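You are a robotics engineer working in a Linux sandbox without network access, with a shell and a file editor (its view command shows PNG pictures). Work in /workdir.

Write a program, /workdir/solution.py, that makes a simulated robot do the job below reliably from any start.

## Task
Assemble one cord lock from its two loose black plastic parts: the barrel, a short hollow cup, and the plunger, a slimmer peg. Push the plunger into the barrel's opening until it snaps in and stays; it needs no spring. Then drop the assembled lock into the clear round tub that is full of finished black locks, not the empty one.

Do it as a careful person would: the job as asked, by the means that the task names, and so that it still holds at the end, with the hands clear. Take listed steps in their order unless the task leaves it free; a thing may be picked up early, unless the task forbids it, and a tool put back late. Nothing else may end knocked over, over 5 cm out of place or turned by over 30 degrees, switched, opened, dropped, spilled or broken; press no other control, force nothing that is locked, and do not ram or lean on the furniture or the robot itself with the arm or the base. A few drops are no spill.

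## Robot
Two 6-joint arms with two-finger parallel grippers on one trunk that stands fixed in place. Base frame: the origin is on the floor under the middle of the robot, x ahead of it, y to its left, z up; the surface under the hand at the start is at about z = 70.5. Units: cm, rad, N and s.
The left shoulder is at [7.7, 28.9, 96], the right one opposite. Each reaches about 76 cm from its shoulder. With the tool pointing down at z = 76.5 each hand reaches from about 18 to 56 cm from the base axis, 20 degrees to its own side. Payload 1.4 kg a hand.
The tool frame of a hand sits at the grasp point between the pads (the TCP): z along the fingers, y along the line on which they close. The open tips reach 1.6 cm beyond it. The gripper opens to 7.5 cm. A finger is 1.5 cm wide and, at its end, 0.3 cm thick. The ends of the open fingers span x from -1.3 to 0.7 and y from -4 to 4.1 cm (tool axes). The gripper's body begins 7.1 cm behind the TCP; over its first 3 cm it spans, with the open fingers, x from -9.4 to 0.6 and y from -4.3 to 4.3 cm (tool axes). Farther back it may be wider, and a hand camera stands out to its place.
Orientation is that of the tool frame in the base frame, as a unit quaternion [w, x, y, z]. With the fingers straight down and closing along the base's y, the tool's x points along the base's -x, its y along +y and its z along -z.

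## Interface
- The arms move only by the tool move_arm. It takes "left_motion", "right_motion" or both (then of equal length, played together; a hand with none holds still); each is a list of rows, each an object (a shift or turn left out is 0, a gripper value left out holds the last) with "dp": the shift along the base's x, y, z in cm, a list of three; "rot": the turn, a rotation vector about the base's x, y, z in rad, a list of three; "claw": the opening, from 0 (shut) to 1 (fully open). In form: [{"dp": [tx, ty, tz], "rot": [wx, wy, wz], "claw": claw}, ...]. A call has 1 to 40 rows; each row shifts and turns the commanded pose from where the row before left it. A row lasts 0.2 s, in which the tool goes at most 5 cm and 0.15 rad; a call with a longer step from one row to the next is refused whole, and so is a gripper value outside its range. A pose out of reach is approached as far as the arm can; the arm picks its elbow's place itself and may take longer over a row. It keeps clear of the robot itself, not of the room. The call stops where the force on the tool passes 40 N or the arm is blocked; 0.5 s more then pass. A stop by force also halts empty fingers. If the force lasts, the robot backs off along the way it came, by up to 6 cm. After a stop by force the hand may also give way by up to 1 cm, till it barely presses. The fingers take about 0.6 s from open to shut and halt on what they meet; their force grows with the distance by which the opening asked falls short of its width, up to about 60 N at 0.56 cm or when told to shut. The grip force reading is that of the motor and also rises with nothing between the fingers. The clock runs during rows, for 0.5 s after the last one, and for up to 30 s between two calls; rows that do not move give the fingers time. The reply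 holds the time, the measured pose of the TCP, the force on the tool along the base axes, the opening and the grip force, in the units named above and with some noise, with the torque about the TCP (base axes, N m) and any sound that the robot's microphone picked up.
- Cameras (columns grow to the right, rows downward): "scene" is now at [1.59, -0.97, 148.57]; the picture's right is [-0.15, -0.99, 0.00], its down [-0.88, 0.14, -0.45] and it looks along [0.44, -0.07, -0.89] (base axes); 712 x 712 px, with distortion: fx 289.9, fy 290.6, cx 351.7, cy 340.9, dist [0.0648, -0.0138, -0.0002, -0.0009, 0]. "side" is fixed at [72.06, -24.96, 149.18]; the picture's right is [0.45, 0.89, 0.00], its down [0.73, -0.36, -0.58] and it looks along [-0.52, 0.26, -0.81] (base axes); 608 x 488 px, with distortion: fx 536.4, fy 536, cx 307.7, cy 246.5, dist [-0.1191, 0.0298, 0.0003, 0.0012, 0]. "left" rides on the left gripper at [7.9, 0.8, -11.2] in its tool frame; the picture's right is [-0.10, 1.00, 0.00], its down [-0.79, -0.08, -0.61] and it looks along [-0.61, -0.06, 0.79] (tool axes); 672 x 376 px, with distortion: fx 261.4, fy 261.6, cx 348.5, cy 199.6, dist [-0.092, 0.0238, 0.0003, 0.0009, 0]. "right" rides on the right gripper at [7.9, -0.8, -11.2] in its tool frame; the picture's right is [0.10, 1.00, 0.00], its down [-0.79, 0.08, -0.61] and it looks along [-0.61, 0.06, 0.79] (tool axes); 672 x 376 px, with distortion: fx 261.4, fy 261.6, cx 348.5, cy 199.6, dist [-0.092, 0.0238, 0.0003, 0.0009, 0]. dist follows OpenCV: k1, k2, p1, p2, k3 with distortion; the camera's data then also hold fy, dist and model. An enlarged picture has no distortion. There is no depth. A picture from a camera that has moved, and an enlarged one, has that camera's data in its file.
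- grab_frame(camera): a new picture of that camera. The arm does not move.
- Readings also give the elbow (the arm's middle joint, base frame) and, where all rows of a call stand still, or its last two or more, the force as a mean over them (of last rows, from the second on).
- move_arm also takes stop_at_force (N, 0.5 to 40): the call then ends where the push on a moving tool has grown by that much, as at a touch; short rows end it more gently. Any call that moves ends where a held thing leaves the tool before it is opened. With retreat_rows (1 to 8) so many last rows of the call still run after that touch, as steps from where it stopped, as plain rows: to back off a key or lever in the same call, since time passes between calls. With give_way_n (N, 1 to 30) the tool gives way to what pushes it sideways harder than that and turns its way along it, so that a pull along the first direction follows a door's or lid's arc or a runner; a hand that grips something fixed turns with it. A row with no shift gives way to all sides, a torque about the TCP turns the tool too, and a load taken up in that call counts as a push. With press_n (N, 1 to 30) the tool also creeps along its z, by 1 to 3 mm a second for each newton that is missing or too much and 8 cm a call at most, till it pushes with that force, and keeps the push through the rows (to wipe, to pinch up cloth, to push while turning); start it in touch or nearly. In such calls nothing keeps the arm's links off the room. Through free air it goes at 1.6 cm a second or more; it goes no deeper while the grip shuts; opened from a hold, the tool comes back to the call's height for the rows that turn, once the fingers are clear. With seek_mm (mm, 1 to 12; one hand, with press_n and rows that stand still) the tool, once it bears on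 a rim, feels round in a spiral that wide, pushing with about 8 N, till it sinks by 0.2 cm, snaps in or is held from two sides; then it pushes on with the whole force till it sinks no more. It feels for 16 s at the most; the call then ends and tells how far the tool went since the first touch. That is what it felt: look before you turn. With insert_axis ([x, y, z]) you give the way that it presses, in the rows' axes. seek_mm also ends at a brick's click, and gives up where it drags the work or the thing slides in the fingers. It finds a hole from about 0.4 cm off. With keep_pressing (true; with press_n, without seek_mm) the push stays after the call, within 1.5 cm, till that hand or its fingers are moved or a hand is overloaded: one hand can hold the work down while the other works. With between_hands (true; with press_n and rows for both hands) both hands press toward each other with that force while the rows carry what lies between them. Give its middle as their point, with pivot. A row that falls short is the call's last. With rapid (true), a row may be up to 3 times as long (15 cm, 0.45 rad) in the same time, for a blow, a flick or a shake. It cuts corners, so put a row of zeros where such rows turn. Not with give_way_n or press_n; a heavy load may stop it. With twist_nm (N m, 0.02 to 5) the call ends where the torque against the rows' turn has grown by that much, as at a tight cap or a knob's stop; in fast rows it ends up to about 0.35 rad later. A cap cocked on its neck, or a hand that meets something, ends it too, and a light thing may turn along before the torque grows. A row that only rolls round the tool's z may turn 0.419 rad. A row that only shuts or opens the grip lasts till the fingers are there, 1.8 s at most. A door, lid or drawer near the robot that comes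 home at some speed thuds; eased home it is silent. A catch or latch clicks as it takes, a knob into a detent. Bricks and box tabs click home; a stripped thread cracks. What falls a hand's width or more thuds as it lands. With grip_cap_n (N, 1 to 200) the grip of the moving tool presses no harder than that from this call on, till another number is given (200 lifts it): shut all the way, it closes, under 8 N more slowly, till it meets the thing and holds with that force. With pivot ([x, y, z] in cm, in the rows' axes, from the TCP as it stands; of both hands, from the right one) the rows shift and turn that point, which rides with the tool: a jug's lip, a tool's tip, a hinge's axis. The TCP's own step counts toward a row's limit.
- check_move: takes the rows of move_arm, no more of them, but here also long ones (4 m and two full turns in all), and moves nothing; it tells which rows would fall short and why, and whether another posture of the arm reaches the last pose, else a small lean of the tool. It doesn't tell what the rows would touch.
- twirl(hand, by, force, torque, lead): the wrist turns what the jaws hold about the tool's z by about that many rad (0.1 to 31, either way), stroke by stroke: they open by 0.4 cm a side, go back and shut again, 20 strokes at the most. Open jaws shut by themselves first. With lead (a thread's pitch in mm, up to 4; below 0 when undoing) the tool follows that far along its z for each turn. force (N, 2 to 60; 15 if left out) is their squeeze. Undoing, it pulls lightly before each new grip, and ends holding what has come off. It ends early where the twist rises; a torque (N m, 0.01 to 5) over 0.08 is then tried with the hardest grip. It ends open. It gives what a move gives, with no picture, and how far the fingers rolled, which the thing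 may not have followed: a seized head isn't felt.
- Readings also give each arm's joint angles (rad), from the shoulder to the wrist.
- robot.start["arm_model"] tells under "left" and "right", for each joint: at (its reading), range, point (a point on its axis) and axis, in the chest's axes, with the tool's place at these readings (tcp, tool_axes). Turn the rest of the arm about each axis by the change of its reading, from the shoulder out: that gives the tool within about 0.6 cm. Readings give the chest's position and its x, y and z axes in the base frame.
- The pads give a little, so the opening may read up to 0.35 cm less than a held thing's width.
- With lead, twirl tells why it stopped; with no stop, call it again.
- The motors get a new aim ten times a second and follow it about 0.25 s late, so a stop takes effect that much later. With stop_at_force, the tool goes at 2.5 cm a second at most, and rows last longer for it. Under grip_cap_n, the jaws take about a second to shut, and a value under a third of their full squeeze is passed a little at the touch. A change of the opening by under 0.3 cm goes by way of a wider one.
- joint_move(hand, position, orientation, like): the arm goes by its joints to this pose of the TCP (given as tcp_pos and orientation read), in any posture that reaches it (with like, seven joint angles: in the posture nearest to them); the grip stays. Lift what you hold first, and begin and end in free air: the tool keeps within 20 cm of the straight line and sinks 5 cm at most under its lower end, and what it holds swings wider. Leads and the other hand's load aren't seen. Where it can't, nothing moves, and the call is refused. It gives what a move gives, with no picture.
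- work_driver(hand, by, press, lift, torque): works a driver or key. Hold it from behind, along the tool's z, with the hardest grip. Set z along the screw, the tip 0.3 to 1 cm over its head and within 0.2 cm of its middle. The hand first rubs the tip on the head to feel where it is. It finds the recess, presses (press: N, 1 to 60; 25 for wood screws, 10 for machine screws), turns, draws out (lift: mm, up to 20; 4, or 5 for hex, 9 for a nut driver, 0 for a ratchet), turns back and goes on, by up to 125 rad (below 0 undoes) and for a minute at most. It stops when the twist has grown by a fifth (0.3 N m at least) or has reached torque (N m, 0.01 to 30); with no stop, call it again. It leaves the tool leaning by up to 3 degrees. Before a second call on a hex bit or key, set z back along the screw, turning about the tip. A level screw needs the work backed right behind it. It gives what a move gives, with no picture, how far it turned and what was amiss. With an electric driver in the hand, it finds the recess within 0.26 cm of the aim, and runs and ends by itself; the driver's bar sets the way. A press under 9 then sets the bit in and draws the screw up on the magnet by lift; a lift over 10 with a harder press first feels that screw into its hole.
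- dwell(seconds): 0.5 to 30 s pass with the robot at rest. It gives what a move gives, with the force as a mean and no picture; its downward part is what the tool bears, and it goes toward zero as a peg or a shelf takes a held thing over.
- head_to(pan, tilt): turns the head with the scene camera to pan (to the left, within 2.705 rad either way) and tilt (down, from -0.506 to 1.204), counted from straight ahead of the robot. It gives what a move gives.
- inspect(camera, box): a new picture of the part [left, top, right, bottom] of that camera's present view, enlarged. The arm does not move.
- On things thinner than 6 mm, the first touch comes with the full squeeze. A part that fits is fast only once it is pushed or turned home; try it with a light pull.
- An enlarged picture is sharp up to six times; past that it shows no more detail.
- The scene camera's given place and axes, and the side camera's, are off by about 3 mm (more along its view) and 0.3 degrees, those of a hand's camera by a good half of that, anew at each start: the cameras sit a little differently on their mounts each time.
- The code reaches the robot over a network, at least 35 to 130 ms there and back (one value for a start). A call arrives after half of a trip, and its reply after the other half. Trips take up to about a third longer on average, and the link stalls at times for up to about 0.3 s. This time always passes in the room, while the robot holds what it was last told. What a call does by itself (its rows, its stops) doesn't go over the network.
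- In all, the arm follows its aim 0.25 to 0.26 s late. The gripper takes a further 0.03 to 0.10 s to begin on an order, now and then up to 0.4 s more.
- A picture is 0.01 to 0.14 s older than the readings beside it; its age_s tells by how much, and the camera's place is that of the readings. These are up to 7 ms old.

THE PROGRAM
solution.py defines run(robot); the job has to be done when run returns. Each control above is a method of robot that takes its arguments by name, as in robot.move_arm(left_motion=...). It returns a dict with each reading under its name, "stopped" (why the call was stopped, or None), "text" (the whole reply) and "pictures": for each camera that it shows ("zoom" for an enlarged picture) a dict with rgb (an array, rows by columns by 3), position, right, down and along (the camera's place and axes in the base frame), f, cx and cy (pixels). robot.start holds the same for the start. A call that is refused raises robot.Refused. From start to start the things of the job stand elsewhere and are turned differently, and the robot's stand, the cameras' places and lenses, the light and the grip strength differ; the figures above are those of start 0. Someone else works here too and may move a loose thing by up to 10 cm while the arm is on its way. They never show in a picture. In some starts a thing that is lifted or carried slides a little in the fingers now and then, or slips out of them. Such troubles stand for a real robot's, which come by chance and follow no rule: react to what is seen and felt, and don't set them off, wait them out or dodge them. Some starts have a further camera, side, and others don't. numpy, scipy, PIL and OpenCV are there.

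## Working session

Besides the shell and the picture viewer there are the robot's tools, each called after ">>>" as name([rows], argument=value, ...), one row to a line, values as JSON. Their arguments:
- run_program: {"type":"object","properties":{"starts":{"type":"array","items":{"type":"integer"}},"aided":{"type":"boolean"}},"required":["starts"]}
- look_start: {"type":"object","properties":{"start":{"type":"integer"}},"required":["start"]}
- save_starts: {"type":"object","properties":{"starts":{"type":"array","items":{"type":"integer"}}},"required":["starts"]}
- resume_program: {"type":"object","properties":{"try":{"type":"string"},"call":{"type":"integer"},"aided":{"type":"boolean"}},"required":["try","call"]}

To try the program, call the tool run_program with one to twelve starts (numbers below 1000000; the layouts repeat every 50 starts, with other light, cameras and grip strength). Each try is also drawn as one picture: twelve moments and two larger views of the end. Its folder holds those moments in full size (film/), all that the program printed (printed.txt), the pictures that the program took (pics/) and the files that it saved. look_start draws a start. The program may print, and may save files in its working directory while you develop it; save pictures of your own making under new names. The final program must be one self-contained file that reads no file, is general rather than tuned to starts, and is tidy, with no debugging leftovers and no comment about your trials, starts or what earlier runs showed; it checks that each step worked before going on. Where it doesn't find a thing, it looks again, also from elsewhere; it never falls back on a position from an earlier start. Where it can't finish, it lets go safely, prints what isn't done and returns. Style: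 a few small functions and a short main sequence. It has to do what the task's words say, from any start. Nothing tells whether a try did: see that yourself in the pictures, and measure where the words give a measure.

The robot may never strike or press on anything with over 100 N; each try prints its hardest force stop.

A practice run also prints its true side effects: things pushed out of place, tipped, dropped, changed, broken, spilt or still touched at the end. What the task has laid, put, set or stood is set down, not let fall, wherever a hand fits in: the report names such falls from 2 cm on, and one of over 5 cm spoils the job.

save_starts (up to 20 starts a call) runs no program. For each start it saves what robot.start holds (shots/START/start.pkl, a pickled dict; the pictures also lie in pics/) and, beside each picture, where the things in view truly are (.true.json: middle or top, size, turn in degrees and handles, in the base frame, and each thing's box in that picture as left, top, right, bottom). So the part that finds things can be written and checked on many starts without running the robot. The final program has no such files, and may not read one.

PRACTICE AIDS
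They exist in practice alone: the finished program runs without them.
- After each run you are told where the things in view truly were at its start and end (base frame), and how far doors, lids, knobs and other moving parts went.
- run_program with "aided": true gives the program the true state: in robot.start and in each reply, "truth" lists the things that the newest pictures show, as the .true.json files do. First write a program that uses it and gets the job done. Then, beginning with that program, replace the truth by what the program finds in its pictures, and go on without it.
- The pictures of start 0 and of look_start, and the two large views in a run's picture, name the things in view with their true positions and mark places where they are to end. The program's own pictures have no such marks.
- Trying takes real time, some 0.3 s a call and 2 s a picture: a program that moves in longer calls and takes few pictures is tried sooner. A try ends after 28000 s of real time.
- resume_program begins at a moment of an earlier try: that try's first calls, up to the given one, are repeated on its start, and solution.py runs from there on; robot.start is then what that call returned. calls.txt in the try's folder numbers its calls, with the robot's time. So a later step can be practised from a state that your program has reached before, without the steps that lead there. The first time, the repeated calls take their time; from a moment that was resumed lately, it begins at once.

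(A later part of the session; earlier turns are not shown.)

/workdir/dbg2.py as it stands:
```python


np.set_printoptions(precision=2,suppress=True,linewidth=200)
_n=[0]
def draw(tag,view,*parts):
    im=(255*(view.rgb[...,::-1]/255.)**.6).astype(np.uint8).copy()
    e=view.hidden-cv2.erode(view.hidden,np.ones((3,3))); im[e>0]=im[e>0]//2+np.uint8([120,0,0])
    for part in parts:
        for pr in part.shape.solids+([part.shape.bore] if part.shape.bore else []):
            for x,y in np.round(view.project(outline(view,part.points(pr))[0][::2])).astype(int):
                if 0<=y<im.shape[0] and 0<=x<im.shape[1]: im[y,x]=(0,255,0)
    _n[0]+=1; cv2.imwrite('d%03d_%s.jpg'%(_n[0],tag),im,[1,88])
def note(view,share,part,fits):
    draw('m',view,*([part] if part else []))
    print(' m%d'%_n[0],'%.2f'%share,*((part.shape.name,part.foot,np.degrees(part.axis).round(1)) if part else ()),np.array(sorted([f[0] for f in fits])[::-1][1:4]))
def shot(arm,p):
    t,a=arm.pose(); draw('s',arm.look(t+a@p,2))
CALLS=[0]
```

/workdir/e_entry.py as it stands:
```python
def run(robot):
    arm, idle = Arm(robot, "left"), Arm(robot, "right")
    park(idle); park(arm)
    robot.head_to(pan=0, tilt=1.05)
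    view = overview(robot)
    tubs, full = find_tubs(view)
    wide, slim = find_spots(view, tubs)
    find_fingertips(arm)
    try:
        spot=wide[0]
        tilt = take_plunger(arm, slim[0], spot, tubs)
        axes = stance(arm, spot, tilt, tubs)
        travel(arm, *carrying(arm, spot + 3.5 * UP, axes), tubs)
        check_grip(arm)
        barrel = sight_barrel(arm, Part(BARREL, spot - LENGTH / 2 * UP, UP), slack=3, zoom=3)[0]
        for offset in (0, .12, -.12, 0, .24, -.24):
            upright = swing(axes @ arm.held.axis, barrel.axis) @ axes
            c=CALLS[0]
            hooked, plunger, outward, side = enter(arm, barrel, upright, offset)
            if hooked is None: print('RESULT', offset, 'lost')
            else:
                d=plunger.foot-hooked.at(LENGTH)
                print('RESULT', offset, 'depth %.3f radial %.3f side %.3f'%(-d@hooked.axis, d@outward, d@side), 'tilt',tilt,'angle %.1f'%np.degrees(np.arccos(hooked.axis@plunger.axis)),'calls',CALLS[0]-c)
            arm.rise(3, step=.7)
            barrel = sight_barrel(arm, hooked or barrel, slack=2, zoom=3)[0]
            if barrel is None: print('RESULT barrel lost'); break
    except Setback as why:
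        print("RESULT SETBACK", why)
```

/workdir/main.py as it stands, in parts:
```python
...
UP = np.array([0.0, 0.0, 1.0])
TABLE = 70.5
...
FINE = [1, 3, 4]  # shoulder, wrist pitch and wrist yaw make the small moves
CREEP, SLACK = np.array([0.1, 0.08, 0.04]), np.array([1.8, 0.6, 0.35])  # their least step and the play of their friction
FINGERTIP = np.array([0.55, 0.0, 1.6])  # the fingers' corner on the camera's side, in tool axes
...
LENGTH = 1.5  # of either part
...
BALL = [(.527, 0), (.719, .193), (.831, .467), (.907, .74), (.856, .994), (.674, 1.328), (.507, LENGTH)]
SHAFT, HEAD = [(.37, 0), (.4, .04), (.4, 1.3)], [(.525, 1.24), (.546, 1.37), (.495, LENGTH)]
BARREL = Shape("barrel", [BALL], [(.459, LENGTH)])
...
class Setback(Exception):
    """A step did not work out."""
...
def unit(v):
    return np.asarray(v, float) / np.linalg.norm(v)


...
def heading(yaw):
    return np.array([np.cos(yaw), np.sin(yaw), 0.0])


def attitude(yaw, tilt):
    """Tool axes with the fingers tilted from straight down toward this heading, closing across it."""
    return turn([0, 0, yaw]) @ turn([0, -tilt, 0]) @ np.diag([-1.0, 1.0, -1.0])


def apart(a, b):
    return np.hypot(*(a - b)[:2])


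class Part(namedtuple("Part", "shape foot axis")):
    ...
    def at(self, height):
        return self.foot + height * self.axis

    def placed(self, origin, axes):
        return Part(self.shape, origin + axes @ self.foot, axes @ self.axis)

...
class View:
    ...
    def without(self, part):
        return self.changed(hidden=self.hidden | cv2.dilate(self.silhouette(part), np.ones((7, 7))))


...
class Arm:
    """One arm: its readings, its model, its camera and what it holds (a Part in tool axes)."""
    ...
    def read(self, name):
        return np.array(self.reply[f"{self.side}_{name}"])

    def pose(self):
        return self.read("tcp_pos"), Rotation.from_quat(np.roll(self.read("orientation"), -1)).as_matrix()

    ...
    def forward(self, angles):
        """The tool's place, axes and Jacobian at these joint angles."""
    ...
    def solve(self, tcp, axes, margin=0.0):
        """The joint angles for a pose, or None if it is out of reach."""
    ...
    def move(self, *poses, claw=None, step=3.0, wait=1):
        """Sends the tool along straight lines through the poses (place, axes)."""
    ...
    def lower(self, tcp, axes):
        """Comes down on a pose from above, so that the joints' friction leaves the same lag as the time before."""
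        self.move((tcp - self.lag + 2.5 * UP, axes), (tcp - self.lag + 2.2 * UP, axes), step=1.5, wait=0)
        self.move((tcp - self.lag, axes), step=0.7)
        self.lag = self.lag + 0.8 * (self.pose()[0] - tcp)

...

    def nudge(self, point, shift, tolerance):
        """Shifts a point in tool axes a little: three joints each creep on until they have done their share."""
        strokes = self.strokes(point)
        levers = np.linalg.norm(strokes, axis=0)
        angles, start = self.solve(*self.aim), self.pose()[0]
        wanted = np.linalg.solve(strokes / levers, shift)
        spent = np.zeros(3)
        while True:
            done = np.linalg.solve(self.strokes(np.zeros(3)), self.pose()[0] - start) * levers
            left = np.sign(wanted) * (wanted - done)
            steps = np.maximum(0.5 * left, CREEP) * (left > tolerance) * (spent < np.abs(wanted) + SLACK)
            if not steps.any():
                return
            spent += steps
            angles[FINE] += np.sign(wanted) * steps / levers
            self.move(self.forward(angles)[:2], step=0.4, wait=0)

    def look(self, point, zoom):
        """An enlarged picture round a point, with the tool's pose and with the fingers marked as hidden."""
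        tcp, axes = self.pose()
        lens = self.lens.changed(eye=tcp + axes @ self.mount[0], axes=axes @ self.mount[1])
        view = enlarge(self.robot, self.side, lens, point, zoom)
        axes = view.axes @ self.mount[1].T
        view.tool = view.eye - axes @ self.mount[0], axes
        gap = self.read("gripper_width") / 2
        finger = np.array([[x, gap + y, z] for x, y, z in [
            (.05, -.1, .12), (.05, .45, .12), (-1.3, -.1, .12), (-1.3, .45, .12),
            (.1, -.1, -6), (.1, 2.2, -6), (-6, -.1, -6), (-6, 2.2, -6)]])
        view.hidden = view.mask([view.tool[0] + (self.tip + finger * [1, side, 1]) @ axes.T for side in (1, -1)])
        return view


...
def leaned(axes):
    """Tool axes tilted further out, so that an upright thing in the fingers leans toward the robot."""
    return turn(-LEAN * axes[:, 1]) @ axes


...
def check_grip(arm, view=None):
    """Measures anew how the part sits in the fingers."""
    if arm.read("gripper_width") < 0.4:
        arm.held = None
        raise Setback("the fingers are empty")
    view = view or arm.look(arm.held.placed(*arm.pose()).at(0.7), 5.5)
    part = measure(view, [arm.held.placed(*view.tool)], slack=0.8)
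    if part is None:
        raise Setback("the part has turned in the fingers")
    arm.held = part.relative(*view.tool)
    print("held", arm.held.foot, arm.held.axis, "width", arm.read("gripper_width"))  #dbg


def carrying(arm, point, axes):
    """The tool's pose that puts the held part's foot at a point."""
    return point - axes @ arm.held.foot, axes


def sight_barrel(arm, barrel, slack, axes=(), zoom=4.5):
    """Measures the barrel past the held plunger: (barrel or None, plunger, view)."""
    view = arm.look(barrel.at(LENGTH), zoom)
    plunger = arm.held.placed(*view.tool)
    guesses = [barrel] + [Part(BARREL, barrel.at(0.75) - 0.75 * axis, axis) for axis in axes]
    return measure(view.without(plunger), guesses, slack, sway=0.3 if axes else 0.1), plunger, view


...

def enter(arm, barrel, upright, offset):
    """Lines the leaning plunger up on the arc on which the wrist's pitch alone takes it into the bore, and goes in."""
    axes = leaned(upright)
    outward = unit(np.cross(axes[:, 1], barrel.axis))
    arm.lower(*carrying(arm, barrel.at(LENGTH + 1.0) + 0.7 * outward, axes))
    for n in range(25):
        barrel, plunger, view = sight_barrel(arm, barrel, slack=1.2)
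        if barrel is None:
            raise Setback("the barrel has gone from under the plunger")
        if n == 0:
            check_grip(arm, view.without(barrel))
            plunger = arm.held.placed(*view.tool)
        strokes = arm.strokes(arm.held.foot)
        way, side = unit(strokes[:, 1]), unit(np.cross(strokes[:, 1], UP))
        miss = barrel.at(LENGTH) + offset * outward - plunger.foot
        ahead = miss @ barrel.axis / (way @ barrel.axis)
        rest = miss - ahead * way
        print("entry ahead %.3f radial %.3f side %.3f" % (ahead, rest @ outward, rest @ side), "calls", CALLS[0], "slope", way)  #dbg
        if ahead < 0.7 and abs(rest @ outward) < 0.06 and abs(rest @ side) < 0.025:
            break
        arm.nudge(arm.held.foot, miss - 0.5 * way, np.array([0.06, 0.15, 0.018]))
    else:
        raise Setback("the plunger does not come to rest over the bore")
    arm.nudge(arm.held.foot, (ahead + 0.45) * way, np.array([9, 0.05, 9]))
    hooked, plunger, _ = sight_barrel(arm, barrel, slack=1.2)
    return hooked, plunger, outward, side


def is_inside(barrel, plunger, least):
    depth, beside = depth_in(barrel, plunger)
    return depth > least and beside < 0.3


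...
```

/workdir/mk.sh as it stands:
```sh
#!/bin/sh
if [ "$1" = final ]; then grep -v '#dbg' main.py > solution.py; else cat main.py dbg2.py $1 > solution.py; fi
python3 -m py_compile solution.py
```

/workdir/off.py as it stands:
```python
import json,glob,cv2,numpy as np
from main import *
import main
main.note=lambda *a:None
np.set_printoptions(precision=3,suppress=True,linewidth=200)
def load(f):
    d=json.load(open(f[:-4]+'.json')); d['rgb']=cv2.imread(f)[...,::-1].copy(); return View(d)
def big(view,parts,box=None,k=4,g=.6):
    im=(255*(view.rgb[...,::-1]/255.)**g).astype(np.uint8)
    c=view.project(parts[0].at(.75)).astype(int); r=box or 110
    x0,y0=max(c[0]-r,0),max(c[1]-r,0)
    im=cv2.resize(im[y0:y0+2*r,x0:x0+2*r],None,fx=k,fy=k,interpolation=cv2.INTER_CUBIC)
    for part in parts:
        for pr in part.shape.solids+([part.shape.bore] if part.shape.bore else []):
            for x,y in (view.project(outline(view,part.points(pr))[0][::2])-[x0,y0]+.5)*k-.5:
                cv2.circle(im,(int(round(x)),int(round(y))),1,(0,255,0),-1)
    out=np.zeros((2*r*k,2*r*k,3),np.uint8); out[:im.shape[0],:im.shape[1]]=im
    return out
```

```bash
cd /workdir; python3 - <<'EOF'
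s=open('main.py').read()
a=s.index('    def nudge'); b=s.index('    def look')
s=s[:a]+'''    def nudge(self, point, shift, tolerance):
        """Shifts a point in tool axes a little. Shoulder and pitch creep on until they have done their shares."""
        strokes = self.strokes(point)
        levers = np.linalg.norm(strokes, axis=0)
        angles, start = self.solve(*self.aim), self.pose()[0]
        wanted = np.linalg.solve(strokes / levers, shift)
        steps, spent = np.array([0, 0, 0.7 * abs(wanted[2])]), np.zeros(3)
        while True:
            done = np.linalg.solve(self.strokes(np.zeros(3)), self.pose()[0] - start) * levers
            left = (np.sign(wanted) * (wanted - done))[:2]
            steps[:2] = np.maximum(0.5 * left, CREEP) * (left > tolerance) * ((spent - np.abs(wanted))[:2] < PLAY)
            if not steps.any():
                return
            angles[FINE] += np.sign(wanted) * steps / levers
            self.move(self.forward(angles)[:2], step=0.4, wait=0)
            steps, spent = np.zeros(3), spent + steps

'''+s[b:]
s=s.replace('''CREEP, SLACK = np.array([0.1, 0.08, 0.04]), np.array([1.8, 0.6, 0.35])  # their least step and the play of their friction''','''CREEP, PLAY = 0.1, np.array([1.8, 0.6])  # their least step; the play that friction leaves to the first two''')
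s=s.replace("SHAFT, HEAD = [(.37, 0), (.4, .04), (.4, 1.3)]","SHAFT, HEAD = [(.38, 0), (.405, .03), (.405, 1.3)]")
a=s.index('def enter'); b=s.index('def is_inside')
s=s[:a]+'''def enter(arm, barrel, upright, offset):
    """Lines the leaning plunger up on the arc on which the wrist's pitch alone takes it into the bore, and goes in."""
    axes = leaned(upright)
    outward = unit(np.cross(axes[:, 1], barrel.axis))
    arm.lower(*carrying(arm, barrel.at(LENGTH + 0.9) + 0.7 * outward, axes))
    for _ in range(30):
        barrel, plunger, view = sight_barrel(arm, barrel, slack=1.2)
        if barrel is None:
            raise Setback("the barrel has gone from under the plunger")
        check_grip(arm, view.without(barrel))
        way = unit(arm.strokes(arm.held.foot)[:, 1])
        side = unit(np.cross(way, UP))
        miss = barrel.at(LENGTH) + offset * outward - arm.held.placed(*view.tool).foot
        ahead = miss @ barrel.axis / (way @ barrel.axis)
        rest = miss - ahead * way
        print("entry ahead %.3f radial %.3f side %.3f" % (ahead, rest @ outward, rest @ side), "calls", CALLS[0], arm.held.foot)  #dbg
        in_line = ahead < 0.8 and abs(rest @ outward) < 0.08
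        if in_line and abs(rest @ side) < 0.03:
            break
        arm.nudge(arm.held.foot, rest @ side * side if in_line else miss - 0.55 * way, np.array([0.07, 0.2]))
    else:
        raise Setback("the plunger does not come to rest over the bore")
    arm.nudge(arm.held.foot, (ahead + 0.5) * way, np.array([np.inf, 0.05]))
    hooked, plunger, _ = sight_barrel(arm, barrel, slack=1.2)
    return hooked, plunger, outward, side


'''+s[b:]
s=s.replace("def sight_barrel(arm, barrel, slack, axes=(), zoom=4.5):","def sight_barrel(arm, barrel, slack, axes=(), zoom=5):")
s=s.replace('''    print("held", arm.held.foot, arm.held.axis, "width", arm.read("gripper_width"))  #dbg
''','''    print(" held", arm.held.foot, arm.held.axis, "width", arm.read("gripper_width"))  #dbg
''')
open('main.py','w').write(s)
EOF
sed -i 's/for offset in (0, .12, -.12, 0, .24, -.24)/for offset in (0, .13, -.13, .26, -.26)/' e_entry.py; ./mk.sh e_entry.py
```

```text
(no output)
```

>>> run_program(starts=[54,10,11,1])

```text
start 54: the program ran to its end; ended at 128 s after 165 calls; force stops 0; side effects: plunger is still touched; picture: runs/020_start54/film.png
truly, at the start (base frame, cm): lock barrel middle [36.3, 8.5, 71.2], turned -168.0 degrees; tub of cord locks middle [31.3, -12.5, 73.8], turned -119.0 degrees; empty clear tub middle [56.2, -15.5, 73.8], turned -90.0 degrees; bag of springs middle [35.4, -40.2, 71.7]; lock plunger middle [54.5, 0.0, 71.2], turned -90.0 degrees; kitchen scale tare button middle [56.9, -39.0, 72.4], slid to -0.0 (shut 0.0, open 0.2)
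truly, at the end (base frame, cm): lock barrel middle [33.6, 10.4, 71.2], turned -167.0 degrees; tub of cord locks middle [31.3, -12.5, 73.8], turned -119.0 degrees; lock plunger middle [33.3, 10.6, 75.0], turned -92.0 degrees; lock spring coils middle [37.9, 2.3, 70.7], slid to 0.0 (shut 0.0, open 0.7); lock spring middle [38.4, 2.5, 70.7], turned -77.0 degrees; lock spring coils middle [38.3, 1.7, 70.7], slid to 0.0 (shut 0.0, open 0.7); lock spring middle [38.8, 1.6, 70.7], turned -103.0 degrees; lock spring coils middle [37.9, 1.1, 70.7], slid to 0.0 (shut 0.0, open 0.7); lock spring middle [38.4, 0.9, 70.7], turned -108.0 degrees; lock spring coils middle [50.4, 8.6, 70.7], slid to 0.0 (shut 0.0, open 0.7); lock spring middle [50.1, 6.7, 70.7], turned 43.0 degrees; lock spring coils middle [50.6, 10.6, 70.7], slid to 0.0 (shut 0.0, open 0.7); lock spring middle [50.6, 10.1, 70.7], turned -178.0 degrees; lock spring coils middle [50.4, 6.3, 70.7], slid to 0.0 (shut 0.0, open 0.7); lock spring middle [50.9, 8.5, 70.7], turned -99.0 degrees; lock spring coils middle [50.9, 7.6, 70.7], slid to 0.0 (shut 0.0, open 0.7)
truly, parts that move: kitchen scale tare button slides from 0 (shut) to 2 (open) mm: -0 at the start, -0 to -0 on the way, -0 at the end; tally count key slides from 0 (shut) to 2 (open) mm: -0 at the start, -0 to -0 on the way, -0 at the end; tally reset key slides from 0 (shut) to 2 (open) mm: -0 at the start, -0 to -0 on the way, -0 at the end; lock spring coils slides from 0 (shut) to 7 (open) mm: 0 at the start, 0 to 0 on the way, 0 at the end
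1   2.04] [-0.58 -0.   -0.82] width 0.94
entry ahead 0.304 radial 0.027 side 0.106 calls 96 [ 1.42 -0.1   2.04]
 m53 1.00 barrel [34.16  9.   70.81] [ 1.6  3.4 57.2] []
 m54 1.00 plunger [34.11  9.02 72.48] [-5.9  8.3 56.4] []
 held [ 1.43 -0.1   2.04] [-0.57  0.   -0.82] width 0.94
entry ahead 0.312 radial 0.038 side 0.106 calls 97 [ 1.43 -0.1   2.04]
 m55 1.00 barrel [34.16  9.   70.81] [ 1.6  3.4 57.2] []
 m56 1.00 plunger [34.11  9.03 72.48] [-5.9  8.4 56.4] []
 held [ 1.43 -0.1   2.03] [-0.57  0.   -0.82] width 0.94
entry ahead 0.317 radial 0.044 side 0.105 calls 98 [ 1.43 -0.1   2.03]
 m57 1.00 barrel [34.17  9.01 70.82] [ 1.5  3.3 57.2] []
 m58 1.00 plunger [34.11  9.09 72.48] [-5.9  8.3 56.4] []
 held [ 1.44 -0.1   2.02] [-0.57  0.   -0.82] width 0.94
entry ahead 0.312 radial 0.071 side 0.065 calls 99 [ 1.44 -0.1   2.02]
 m59 0.98 barrel [34.12  8.92 70.83] [ 1.7  3.4 57.2] []
 m60 1.00 plunger [34.17  9.11 72.47] [-6.1  8.1 56.4] []
 held [ 1.43 -0.1   2.03] [-0.57  0.   -0.82] width 0.94
entry ahead 0.290 radial 0.036 side -0.084 calls 100 [ 1.43 -0.1   2.03]
 m61 0.98 barrel [34.11  8.94 70.81] [ 1.6  3.4 57.2] []
 m62 1.00 plunger [34.18  9.12 72.49] [-6.2  8.2 56.4] []
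 held [ 1.43 -0.1   2.03] [-0.57  0.   -0.82] width 0.94
entry ahead 0.353 radial 0.071 side -0.089 calls 101 [ 1.43 -0.1   2.03]
 m63 0.98 barrel [34.11  8.92 70.82] [ 1.6  3.5 57.2] []
 m64 1.00 plunger [34.17  9.08 72.5 ] [-6.2  8.3 56.4] []
 held [ 1.43 -0.1   2.03] [-0.57  0.   -0.82] width 0.94
entry ahead 0.351 radial 0.058 side -0.060 calls 102 [ 1.43 -0.1   2.03]
 m65 1.00 barrel [34.14  9.03 70.83] [ 1.5  3.1 57.2] []
 m66 1.00 plunger [34.03  9.08 72.47] [-5.8  8.4 56.4] []
 held [ 1.43 -0.1   2.03] [-0.57  0.   -0.82] width 0.94
entry ahead 0.260 radial 0.068 side 0.119 calls 103 [ 1.43 -0.1   2.03]
 m67 1.00 barrel [34.14  8.99 70.83] [ 1.5  3.2 57.2] []
 m68 1.00 plunger [34.04  9.1  72.47] [-5.8  8.2 56.4] []
 held [ 1.44 -0.1   2.02] [-0.57  0.   -0.82] width 0.94
entry ahead 0.271 radial 0.088 side 0.066 calls 104 [ 1.44 -0.1   2.02]
 m69 0.97 barrel [34.13  8.99 70.8 ] [ 1.6  3.4 57.2] []
 m70 1.00 plunger [34.36  8.94 72.63] [-6.4  8.5 56.3] []
 held [ 1.4  -0.11  2.08] [-0.58 -0.   -0.82] width 0.94
entry ahead 0.606 radial 0.018 side 0.008 calls 111 [ 1.4  -0.11  2.08]
 m71 0.99 barrel [33.31  9.58 70.81] [ 1.6  3.4 57.2] []
RESULT -0.26 depth 0.481 radial 0.035 side -0.029 tilt 0.6 angle 6.4 calls 29
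 m72 1.00 barrel [33.21  9.54 70.68] [ 1.7  2.8 57.2] []

start 10: the program ran to its end; ended at 137 s after 181 calls; force stops 0; side effects: plunger is still touched; picture: runs/020_start10/film.png
truly, at the start (base frame, cm): lock barrel middle [46.5, 2.6, 71.2], turned -172.0 degrees; tub of cord locks middle [37.2, -10.6, 73.8], turned -151.0 degrees; lock plunger middle [54.5, 0.0, 71.2], turned -90.0 degrees; empty clear tub middle [56.2, -15.5, 73.8], turned -90.0 degrees; bag of springs middle [35.4, -40.2, 71.7]; kitchen scale tare button middle [56.9, -39.0, 72.4], slid to -0.0 (shut 0.0, open 0.2)
truly, at the end (base frame, cm): lock barrel middle [44.3, 3.9, 71.2], turned -170.0 degrees; tub of cord locks middle [37.2, -10.6, 73.8], turned -151.0 degrees; lock plunger middle [44.5, 3.8, 75.0], turned -95.0 degrees; lock spring middle [38.8, 1.6, 70.7], turned -103.0 degrees; lock spring middle [38.4, 2.5, 70.7], turned -77.0 degrees; lock spring middle [50.1, 6.7, 70.7], turned 43.0 degrees; lock spring coils middle [50.4, 6.3, 70.7], slid to 0.0 (shut 0.0, open 0.7); lock spring middle [51.1, 7.2, 70.7], turned -160.0 degrees; lock spring coils middle [50.9, 7.6, 70.7], slid to 0.0 (shut 0.0, open 0.7); lock spring coils middle [50.4, 8.6, 70.7], slid to 0.0 (shut 0.0, open 0.7); lock spring coils middle [51.9, 6.2, 70.7], slid to 0.0 (shut 0.0, open 0.7); lock spring middle [50.9, 8.5, 70.7], turned -99.0 degrees; lock spring middle [52.0, 6.7, 70.7], turned -16.0 degrees; lock spring middle [52.7, 7.0, 70.7], turned -171.0 degrees; lock spring coils middle [52.6, 7.5, 70.7], slid to 0.0 (shut 0.0, open 0.7); empty clear tub middle [56.2, -15.5, 73.8], turned -90.0 degrees
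truly, parts that move: kitchen scale tare button slides from 0 (shut) to 2 (open) mm: -0 at the start, -0 to -0 on the way, -0 at the end; tally count key slides from 0 (shut) to 2 (open) mm: -0 at the start, -0 to -0 on the way, -0 at the end; tally reset key slides from 0 (shut) to 2 (open) mm: -0 at the start, -0 to -0 on the way, -0 at the end; lock spring coils slides from 0 (shut) to 7 (open) mm: 0 at the start, 0 to 0 on the way, 0 at the end
.94
entry ahead 1.489 radial -0.019 side -0.038 calls 107 [ 0.84 -0.16  2.1 ]
 m63 0.99 barrel [45.15  1.92 71.92] [-3.4  2.3 57.1] []
 m64 1.00 plunger [45.    1.95 73.57] [-10.7   7.3  55.8] []
 held [ 0.84 -0.16  2.11] [-0.56  0.01 -0.83] width 0.94
entry ahead 0.280 radial 0.001 side 0.048 calls 116 [ 0.84 -0.16  2.11]
 m65 0.99 barrel [45.18  1.94 71.92] [-3.4  2.3 57.1] []
 m66 1.00 plunger [45.02  1.99 73.57] [-10.7   7.2  55.8] []
 held [ 0.84 -0.16  2.1 ] [-0.56  0.01 -0.83] width 0.94
entry ahead 0.289 radial 0.021 side 0.046 calls 117 [ 0.84 -0.16  2.1 ]
 m67 0.99 barrel [45.21  1.97 71.92] [-3.5  2.3 57.1] []
 m68 1.00 plunger [45.06  2.02 73.57] [-10.6   7.2  55.8] []
 held [ 0.84 -0.16  2.11] [-0.56  0.01 -0.83] width 0.94
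entry ahead 0.288 radial 0.011 side 0.043 calls 118 [ 0.84 -0.16  2.11]
 m69 1.00 barrel [45.21  1.97 71.93] [-3.5  2.4 57.1] []
 m70 1.00 plunger [45.06  2.02 73.58] [-10.6   7.2  55.8] []
 held [ 0.84 -0.16  2.12] [-0.56  0.01 -0.83] width 0.94
entry ahead 0.291 radial 0.012 side 0.040 calls 119 [ 0.84 -0.16  2.12]
 m71 0.98 barrel [45.18  1.98 71.93] [-3.4  2.4 57.1] []
 m72 1.00 plunger [45.17  2.07 73.64] [-10.8   7.1  55.8] []
 held [ 0.84 -0.16  2.12] [-0.56  0.01 -0.83] width 0.94
entry ahead 0.393 radial 0.015 side -0.078 calls 120 [ 0.84 -0.16  2.12]
 m73 0.99 barrel [45.15  1.95 71.93] [-3.4  2.4 57.1] []
 m74 1.00 plunger [45.14  2.04 73.64] [-10.9   7.1  55.8] []
 held [ 0.83 -0.16  2.12] [-0.56  0.01 -0.83] width 0.94
entry ahead 0.391 radial 0.002 side -0.080 calls 121 [ 0.83 -0.16  2.12]
 m75 0.99 barrel [45.15  1.89 71.92] [-3.4  2.3 57.1] []
 m76 1.00 plunger [45.14  1.98 73.63] [-11.    7.1  55.8] []
 held [ 0.83 -0.16  2.12] [-0.56  0.01 -0.83] width 0.94
entry ahead 0.393 radial 0.006 side -0.081 calls 122 [ 0.83 -0.16  2.12]
 m77 0.98 barrel [45.1   1.82 71.93] [-3.4  2.4 57.1] []
 m78 1.00 plunger [45.09  1.92 73.64] [-11.1   7.1  55.8] []
 held [ 0.84 -0.16  2.11] [-0.56  0.01 -0.83] width 0.94
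entry ahead 0.400 radial 0.020 side -0.080 calls 123 [ 0.84 -0.16  2.11]
 m79 0.98 barrel [45.13  1.89 71.92] [-3.4  2.4 57.1] []
 m80 1.00 plunger [45.09  1.92 73.63] [-11.1   7.2  55.7] []
 held [ 0.83 -0.16  2.13] [-0.56  0.01 -0.83] width 0.94
entry ahead 0.395 radial -0.001 side -0.010 calls 124 [ 0.83 -0.16  2.13]
 m81 1.00 barrel [44.61  2.29 71.89] [-3.5  2.2 57.1] []
RESULT -0.26 depth 0.273 radial -0.039 side -0.007 tilt 0.6 angle 7.2 calls 21
 m82 1.00 barrel [44.61  2.28 71.81] [-2.9  1.8 57.2] []

start 11: the program ran to its end; ended at 176 s after 249 calls; force stops 0; side effects: plunger is still touched; picture: runs/020_start11/film.png
truly, at the start (base frame, cm): lock barrel middle [51.2, 7.7, 71.2], turned 156.0 degrees; tub of cord locks middle [37.9, -16.4, 73.8], turned 19.0 degrees; bag of springs middle [40.4, -40.2, 71.7]; lock plunger middle [59.5, 0.0, 71.2], turned -90.0 degrees; empty clear tub middle [61.2, -15.5, 73.8], turned -90.0 degrees
truly, at the end (base frame, cm): lock barrel middle [47.2, 9.1, 71.3], turned 125.0 degrees; tub of cord locks middle [37.9, -16.4, 73.8], turned 19.0 degrees; lock plunger middle [46.3, 10.0, 75.2], turned -93.0 degrees; lock spring middle [47.2, 15.3, 70.7], turned 110.0 degrees; lock spring coils middle [47.7, 15.4, 70.7], slid to 0.0 (shut 0.0, open 0.7); lock spring coils middle [55.4, 8.6, 70.7], slid to 0.0 (shut 0.0, open 0.7); lock spring coils middle [55.6, 10.6, 70.7], slid to 0.0 (shut 0.0, open 0.7); lock spring middle [55.6, 10.1, 70.7], turned -178.0 degrees; lock spring middle [55.1, 6.7, 70.7], turned 43.0 degrees; lock spring middle [55.9, 8.5, 70.7], turned -99.0 degrees; lock spring coils middle [55.4, 6.3, 70.7], slid to 0.0 (shut 0.0, open 0.7); lock spring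 coils middle [55.9, 7.6, 70.7], slid to 0.0 (shut 0.0, open 0.7); lock spring middle [56.1, 7.1, 70.7], turned -160.0 degrees; lock spring middle [57.1, 6.7, 70.7], turned -16.0 degrees; lock spring coils middle [56.9, 6.2, 70.7], slid to 0.0 (shut 0.0, open 0.7); lock spring coils middle [57.6, 8.4, 70.7], slid to 0.0 (shut 0.0, open 0.7)
truly, parts that move: tally count key slides from 0 (shut) to 2 (open) mm: -0 at the start, -0 to -0 on the way, -0 at the end; tally reset key slides from 0 (shut) to 2 (open) mm: -0 at the start, -0 to -0 on the way, -0 at the end; kitchen scale tare button slides from 0 (shut) to 2 (open) mm: -0 at the start, -0 to -0 on the way, -0 at the end; lock spring coils slides from 0 (shut) to 7 (open) mm: 0 at the start, 0 to 0 on the way, 0 at the end
 2.4 56.7] []
 held [ 0.87 -0.16  2.33] [-0.6  -0.03 -0.8 ] width 0.92
entry ahead 0.535 radial -0.026 side 0.007 calls 141 [ 0.87 -0.16  2.33]
 m113 0.99 barrel [48.82  8.69 69.98] [ 0.9 -1.4 57.3] []
RESULT 0.26 depth 0.470 radial 0.054 side 0.010 tilt 0.6 angle 6.7 calls 18
 m114 0.92 barrel [48.47  8.93 69.92] [ 1.5 -2.2 57.2] []
 m115 0.98 barrel [48.31  9.03 70.01] [ 1.  -2.1 57.2] []
 m116 1.00 plunger [49.09  8.56 72.27] [-8.9  3.  56.5] []
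 held [ 0.88 -0.15  2.32] [-0.59 -0.03 -0.8 ] width 0.92
entry ahead 1.326 radial -0.035 side 0.053 calls 150 [ 0.88 -0.15  2.32]
 m117 0.99 barrel [48.34  9.04 69.99] [ 0.7 -2.1 57.3] []
 m118 1.00 plunger [48.52  8.87 71.79] [-7.2  2.2 56.8] []
 held [ 0.87 -0.16  2.33] [-0.6  -0.02 -0.8 ] width 0.92
entry ahead 0.564 radial 0.017 side 0.041 calls 156 [ 0.87 -0.16  2.33]
 m119 1.00 barrel [48.38  9.01 69.98] [ 0.5 -2.  57.3] []
 m120 1.00 plunger [48.49  8.88 71.77] [-7.2  2.2 56.8] []
 held [ 0.87 -0.16  2.33] [-0.59 -0.02 -0.8 ] width 0.92
entry ahead 0.516 radial 0.058 side 0.037 calls 157 [ 0.87 -0.16  2.33]
 m121 0.99 barrel [48.36  9.01 69.99] [ 0.6 -2.  57.3] []
 m122 1.00 plunger [48.48  8.86 71.77] [-7.2  2.1 56.8] []
 held [ 0.87 -0.16  2.33] [-0.59 -0.03 -0.8 ] width 0.92
entry ahead 0.502 radial 0.027 side 0.038 calls 158 [ 0.87 -0.16  2.33]
 m123 0.99 barrel [48.37  9.01 69.99] [ 0.6 -2.  57.3] []
 m124 1.00 plunger [48.49  8.87 71.77] [-7.3  2.2 56.8] []
 held [ 0.87 -0.16  2.33] [-0.59 -0.03 -0.8 ] width 0.92
entry ahead 0.504 radial 0.038 side 0.038 calls 159 [ 0.87 -0.16  2.33]
 m125 0.99 barrel [48.39  9.06 69.99] [ 0.7 -2.1 57.3] []
 m126 1.00 plunger [48.51  8.92 71.76] [-7.4  2.1 56.8] []
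 held [ 0.87 -0.16  2.33] [-0.59 -0.03 -0.8 ] width 0.92
entry ahead 0.499 radial 0.032 side 0.036 calls 160 [ 0.87 -0.16  2.33]
 m127 0.99 barrel [48.39  9.06 69.99] [ 0.6 -2.1 57.3] []
 m128 1.00 plunger [48.51  8.92 71.76] [-7.3  2.2 56.8] []
 held [ 0.87 -0.16  2.33] [-0.59 -0.02 -0.8 ] width 0.92
entry ahead 0.493 radial 0.027 side 0.035 calls 161 [ 0.87 -0.16  2.33]
 m129 1.00 barrel [48.42  9.07 69.98] [ 0.5 -2.  57.3] []
 m130 1.00 plunger [48.38  9.02 71.67] [-7.1  2.1 56.8] []
 held [ 0.88 -0.16  2.31] [-0.59 -0.03 -0.81] width 0.92
entry ahead 0.327 radial 0.064 side 0.027 calls 162 [ 0.88 -0.16  2.31]
 m131 0.96 barrel [48.27  9.15 70.01] [ 0.4 -2.3 57.2] []
RESULT -0.26 depth 0.149 radial -0.350 side -0.001 tilt 0.6 angle 7.3 calls 20
 m132 0.80 barrel [48.06  8.74 69.85] [ 0.7 -2.  57.3] []

start 1: the program ran to its end; ended at 10 s after 7 calls; force stops 0; side effects: none; picture: runs/020_start1/film.png
truly, at the start (base frame, cm): lock barrel middle [66.6, 3.7, 71.2], turned 132.0 degrees; tub of cord locks middle [41.3, -19.6, 73.8], turned -46.0 degrees; bag of springs middle [45.4, -45.2, 71.7]; empty clear tub middle [66.2, -20.5, 73.8], turned -90.0 degrees; lock plunger middle [64.5, -5.0, 71.2], turned -90.0 degrees
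truly, at the end (base frame, cm): lock barrel middle [66.6, 3.7, 71.2], turned 132.0 degrees; tub of cord locks middle [41.3, -19.6, 73.8], turned -46.0 degrees; bag of springs middle [45.4, -45.2, 71.7]; tally count key middle [50.6, -67.7, 72.6], slid to -0.0 (shut 0.0, open 0.2); tally reset key middle [51.8, -69.9, 72.6], slid to -0.0 (shut 0.0, open 0.2); tally counter middle [52.0, -68.5, 71.5], turned -90.0 degrees
truly, parts that move: tally count key slides from 0 (shut) to 2 (open) mm: -0 at the start, -0 to -0 on the way, -0 at the end; tally reset key slides from 0 (shut) to 2 (open) mm: -0 at the start, -0 to -0 on the way, -0 at the end
spot [64.05 -5.1  71.25] core -1.44 flank -0.49 around 0.05
spot [66.    3.6  71.25] core -1.61 flank -1.40 around -0.76
spot [32.55 -6.9  71.25] core -1.43 flank -1.11 around -0.72
spot [33.45 33.3  71.25] core -1.48 flank -0.90 around -0.81
spot [69.75 10.35 71.25] core -0.95 flank -0.72 around -0.56
tip [-0.13 -0.01  0.01] 0.005357823028923944
RESULT SETBACK a part is out of reach
```

```bash
cd /workdir; for d in runs/020*; do echo $d; grep -B1 RESULT <(grep -v '^ ' $d/printed.txt) | grep -v '^--' | cut -c1-110; done
```

```text
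runs/020_start1
tip [-0.13 -0.01  0.01] 0.005357823028923944
RESULT SETBACK a part is out of reach
runs/020_start10
entry ahead 0.265 radial -0.052 side 0.017 calls 33 [ 0.82 -0.17  2.13]
RESULT 0 depth 0.209 radial -0.107 side -0.002 tilt 0.6 angle 6.2 calls 22
entry ahead 0.650 radial 0.008 side -0.002 calls 62 [ 0.83 -0.17  2.13]
RESULT 0.13 depth 0.173 radial -0.118 side 0.001 tilt 0.6 angle 6.6 calls 27
entry ahead 0.509 radial -0.016 side 0.029 calls 76 [ 0.84 -0.16  2.12]
RESULT -0.13 depth 0.232 radial -0.102 side -0.004 tilt 0.6 angle 7.5 calls 11
entry ahead 0.460 radial 0.011 side 0.012 calls 99 [ 0.83 -0.16  2.12]
RESULT 0.26 depth 0.190 radial -0.090 side -0.004 tilt 0.6 angle 8.3 calls 25
entry ahead 0.395 radial -0.001 side -0.010 calls 124 [ 0.83 -0.16  2.13]
RESULT -0.26 depth 0.273 radial -0.039 side -0.007 tilt 0.6 angle 7.2 calls 21
runs/020_start11
entry ahead 0.366 radial -0.036 side -0.014 calls 78 [ 0.86 -0.15  2.35]
RESULT 0 depth 0.434 radial -0.031 side 0.035 tilt 0.6 angle 8.0 calls 63
entry ahead 0.523 radial 0.051 side 0.021 calls 114 [ 0.87 -0.15  2.34]
RESULT 0.13 depth 0.237 radial -0.061 side -0.018 tilt 0.6 angle 7.7 calls 33
entry ahead 0.508 radial 0.072 side -0.026 calls 123 [ 0.87 -0.15  2.34]
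RESULT -0.13 depth 0.495 radial 0.019 side 0.015 tilt 0.6 angle 6.5 calls 10
entry ahead 0.535 radial -0.026 side 0.007 calls 141 [ 0.87 -0.16  2.33]
RESULT 0.26 depth 0.470 radial 0.054 side 0.010 tilt 0.6 angle 6.7 calls 18
entry ahead 0.327 radial 0.064 side 0.027 calls 162 [ 0.88 -0.16  2.31]
RESULT -0.26 depth 0.149 radial -0.350 side -0.001 tilt 0.6 angle 7.3 calls 20
runs/020_start54
entry ahead 0.656 radial 0.008 side 0.022 calls 23 [ 1.4  -0.11  2.07]
RESULT 0 depth 0.046 radial -0.174 side -0.157 tilt 0.6 angle 6.6 calls 18
entry ahead 0.526 radial -0.051 side 0.016 calls 46 [ 1.4  -0.11  2.09]
RESULT 0.13 depth 0.155 radial -0.077 side -0.025 tilt 0.6 angle 7.0 calls 20
entry ahead 0.257 radial 0.076 side 0.002 calls 66 [ 1.44 -0.1   2.02]
RESULT -0.13 depth 0.322 radial -0.042 side -0.029 tilt 0.6 angle 7.5 calls 19
entry ahead 0.538 radial -0.045 side 0.016 calls 80 [ 1.42 -0.1   2.03]
RESULT 0.26 depth 0.481 radial -0.082 side -0.015 tilt 0.6 angle 8.6 calls 14
entry ahead 0.606 radial 0.018 side 0.008 calls 111 [ 1.4  -0.11  2.08]
RESULT -0.26 depth 0.481 radial 0.035 side -0.029 tilt 0.6 angle 6.4 calls 29
```

```bash
cd /workdir; cat >> dbg2.py <<'EOF'
import builtins
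_log=open('log.txt','w')
def print(*a,**k):
    builtins.print(*a,file=_log,flush=True)
    if a and str(a[0])[:1].isupper(): builtins.print(*a)
EOF
cat > t3.py <<'EOF'
from off import *
import pickle
class R: pass
for st in sorted(glob.glob('shots/*/start.pkl'))[:3]:
    r=R(); r.start=pickle.load(open(st,'rb')); arm=Arm(r,'left')
    print(st,arm.pivots[:2],arm.range.round(2).tolist())
    for tilt in (.3,.4,.5,.6,.7,.75,.8,.85,.9,1.0):
        o=[]
        for margin in (0.0,.05,.12):
          for z in (.95,5,9):
            ok=[D for D in np.arange(20,76,.25) if arm.solve(np.r_[arm.pivots[0,:2],TABLE+z]+D*heading(-.5)-attitude(-.5,tilt)@FINGERTIP,attitude(-.5,tilt),margin) is not None] if st.startswith(sorted(glob.glob('shots/*/start.pkl'))[0]) else [0]
            o.append((ok[0],ok[-1]))
        if o[0][0]: print(tilt,*['%.1f-%.1f'%x for x in o])
L=json.load(open('layouts.json'))
print(sorted(round(apart(np.r_[v['P'],0],arm.pivots[0]),1) for v in L.values())[::-1][:14])
print(sorted(round(apart(np.r_[v['B'],0],arm.pivots[0]),1) for v in L.values()))
EOF
time python3 t3.py
```

```text
shots/0/start.pkl [[ 6.01 30.   91.89]
 [ 7.71 28.94 95.98]] [[-2.58, 3.02], [-1.54, 2.06], [0.03, 3.05], [-1.54, 1.54], [0.03, 3.11], [-2.06, 2.06]]
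0.3 20.0-56.2 20.0-56.0 20.0-55.5 20.0-56.2 20.0-56.0 20.0-55.5 20.0-56.2 20.0-56.0 20.0-55.5
0.4 20.0-59.0 20.0-58.8 20.0-58.2 20.0-59.0 20.0-58.8 20.0-58.2 20.0-59.0 20.0-58.8 20.0-58.2
0.5 20.0-61.5 20.0-61.2 20.0-60.8 20.0-61.5 20.0-61.2 20.0-60.8 21.5-61.5 20.8-61.2 20.0-60.8
0.6 21.0-64.0 20.2-63.8 20.0-63.2 22.2-64.0 21.8-63.8 20.0-63.2 24.0-64.0 23.5-63.8 21.2-63.2
0.7 23.2-66.2 23.0-66.2 20.5-65.8 24.5-66.2 24.2-66.2 22.2-65.8 26.2-66.2 26.2-66.2 24.5-65.8
0.75 24.0-67.2 24.2-67.2 22.2-67.0 25.5-67.2 25.5-67.2 24.0-67.0 27.2-67.2 27.2-67.2 26.0-67.0
0.8 25.0-68.2 25.5-68.5 24.0-68.2 26.2-68.2 26.8-68.5 25.5-68.2 28.2-68.2 28.5-68.5 27.5-68.2
0.85 25.8-69.2 26.5-69.5 25.5-69.2 27.0-69.2 27.8-69.5 27.0-69.2 29.0-69.2 29.5-69.5 28.8-69.2
0.9 28.2-70.2 27.5-70.5 27.0-70.5 29.0-70.2 28.8-70.5 28.2-70.5 30.0-70.2 30.5-70.5 30.2-70.5
1.0 33.2-72.0 29.2-72.2 29.2-72.2 34.2-72.0 30.5-72.2 30.8-72.2 35.8-72.0 32.2-72.2 32.5-72.2
shots/1/start.pkl [[ 6.   30.01 91.91]
 [ 7.48 28.66 96.  ]] [[-2.58, 3.02], [-1.54, 2.06], [0.03, 3.05], [-1.54, 1.54], [0.03, 3.11], [-2.06, 2.06]]
shots/10/start.pkl [[ 6.   30.01 91.9 ]
 [ 7.64 28.86 95.99]] [[-2.58, 3.02], [-1.54, 2.06], [0.03, 3.05], [-1.54, 1.54], [0.03, 3.11], [-2.06, 2.06]]
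[np.float64(68.2), np.float64(65.7), np.float64(65.7), np.float64(65.7), np.float64(65.7), np.float64(65.7), np.float64(63.9), np.float64(63.9), np.float64(63.9), np.float64(63.9), np.float64(63.9), np.float64(63.9), np.float64(63.9), np.float64(63.6)]
[np.float64(29.9), np.float64(36.3), np.float64(36.5), np.float64(37.2), np.float64(37.4), np.float64(37.8), np.float64(38.4), np.float64(38.7), np.float64(38.8), np.float64(39.4), np.float64(39.9), np.float64(41.6), np.float64(42.6), np.float64(44.2), np.float64(45.9), np.float64(47.3), np.float64(48.4), np.float64(48.6), np.float64(48.9), np.float64(49.0), np.float64(49.7), np.float64(50.4), np.float64(50.4), np.float64(50.8), np.float64(50.9), np.float64(51.0), np.float64(51.6), np.float64(53.5), np.float64(53.7), np.float64(53.8), np.float64(55.4), np.float64(56.4), np.float64(57.0), np.float64(57.7), np.float64(58.3), np.float64(59.0), np.float64(61.1), np.float64(61.6), np.float64(66.1)]
real	1m2.956s
user	1m1.539s
sys	0m0.116s
```

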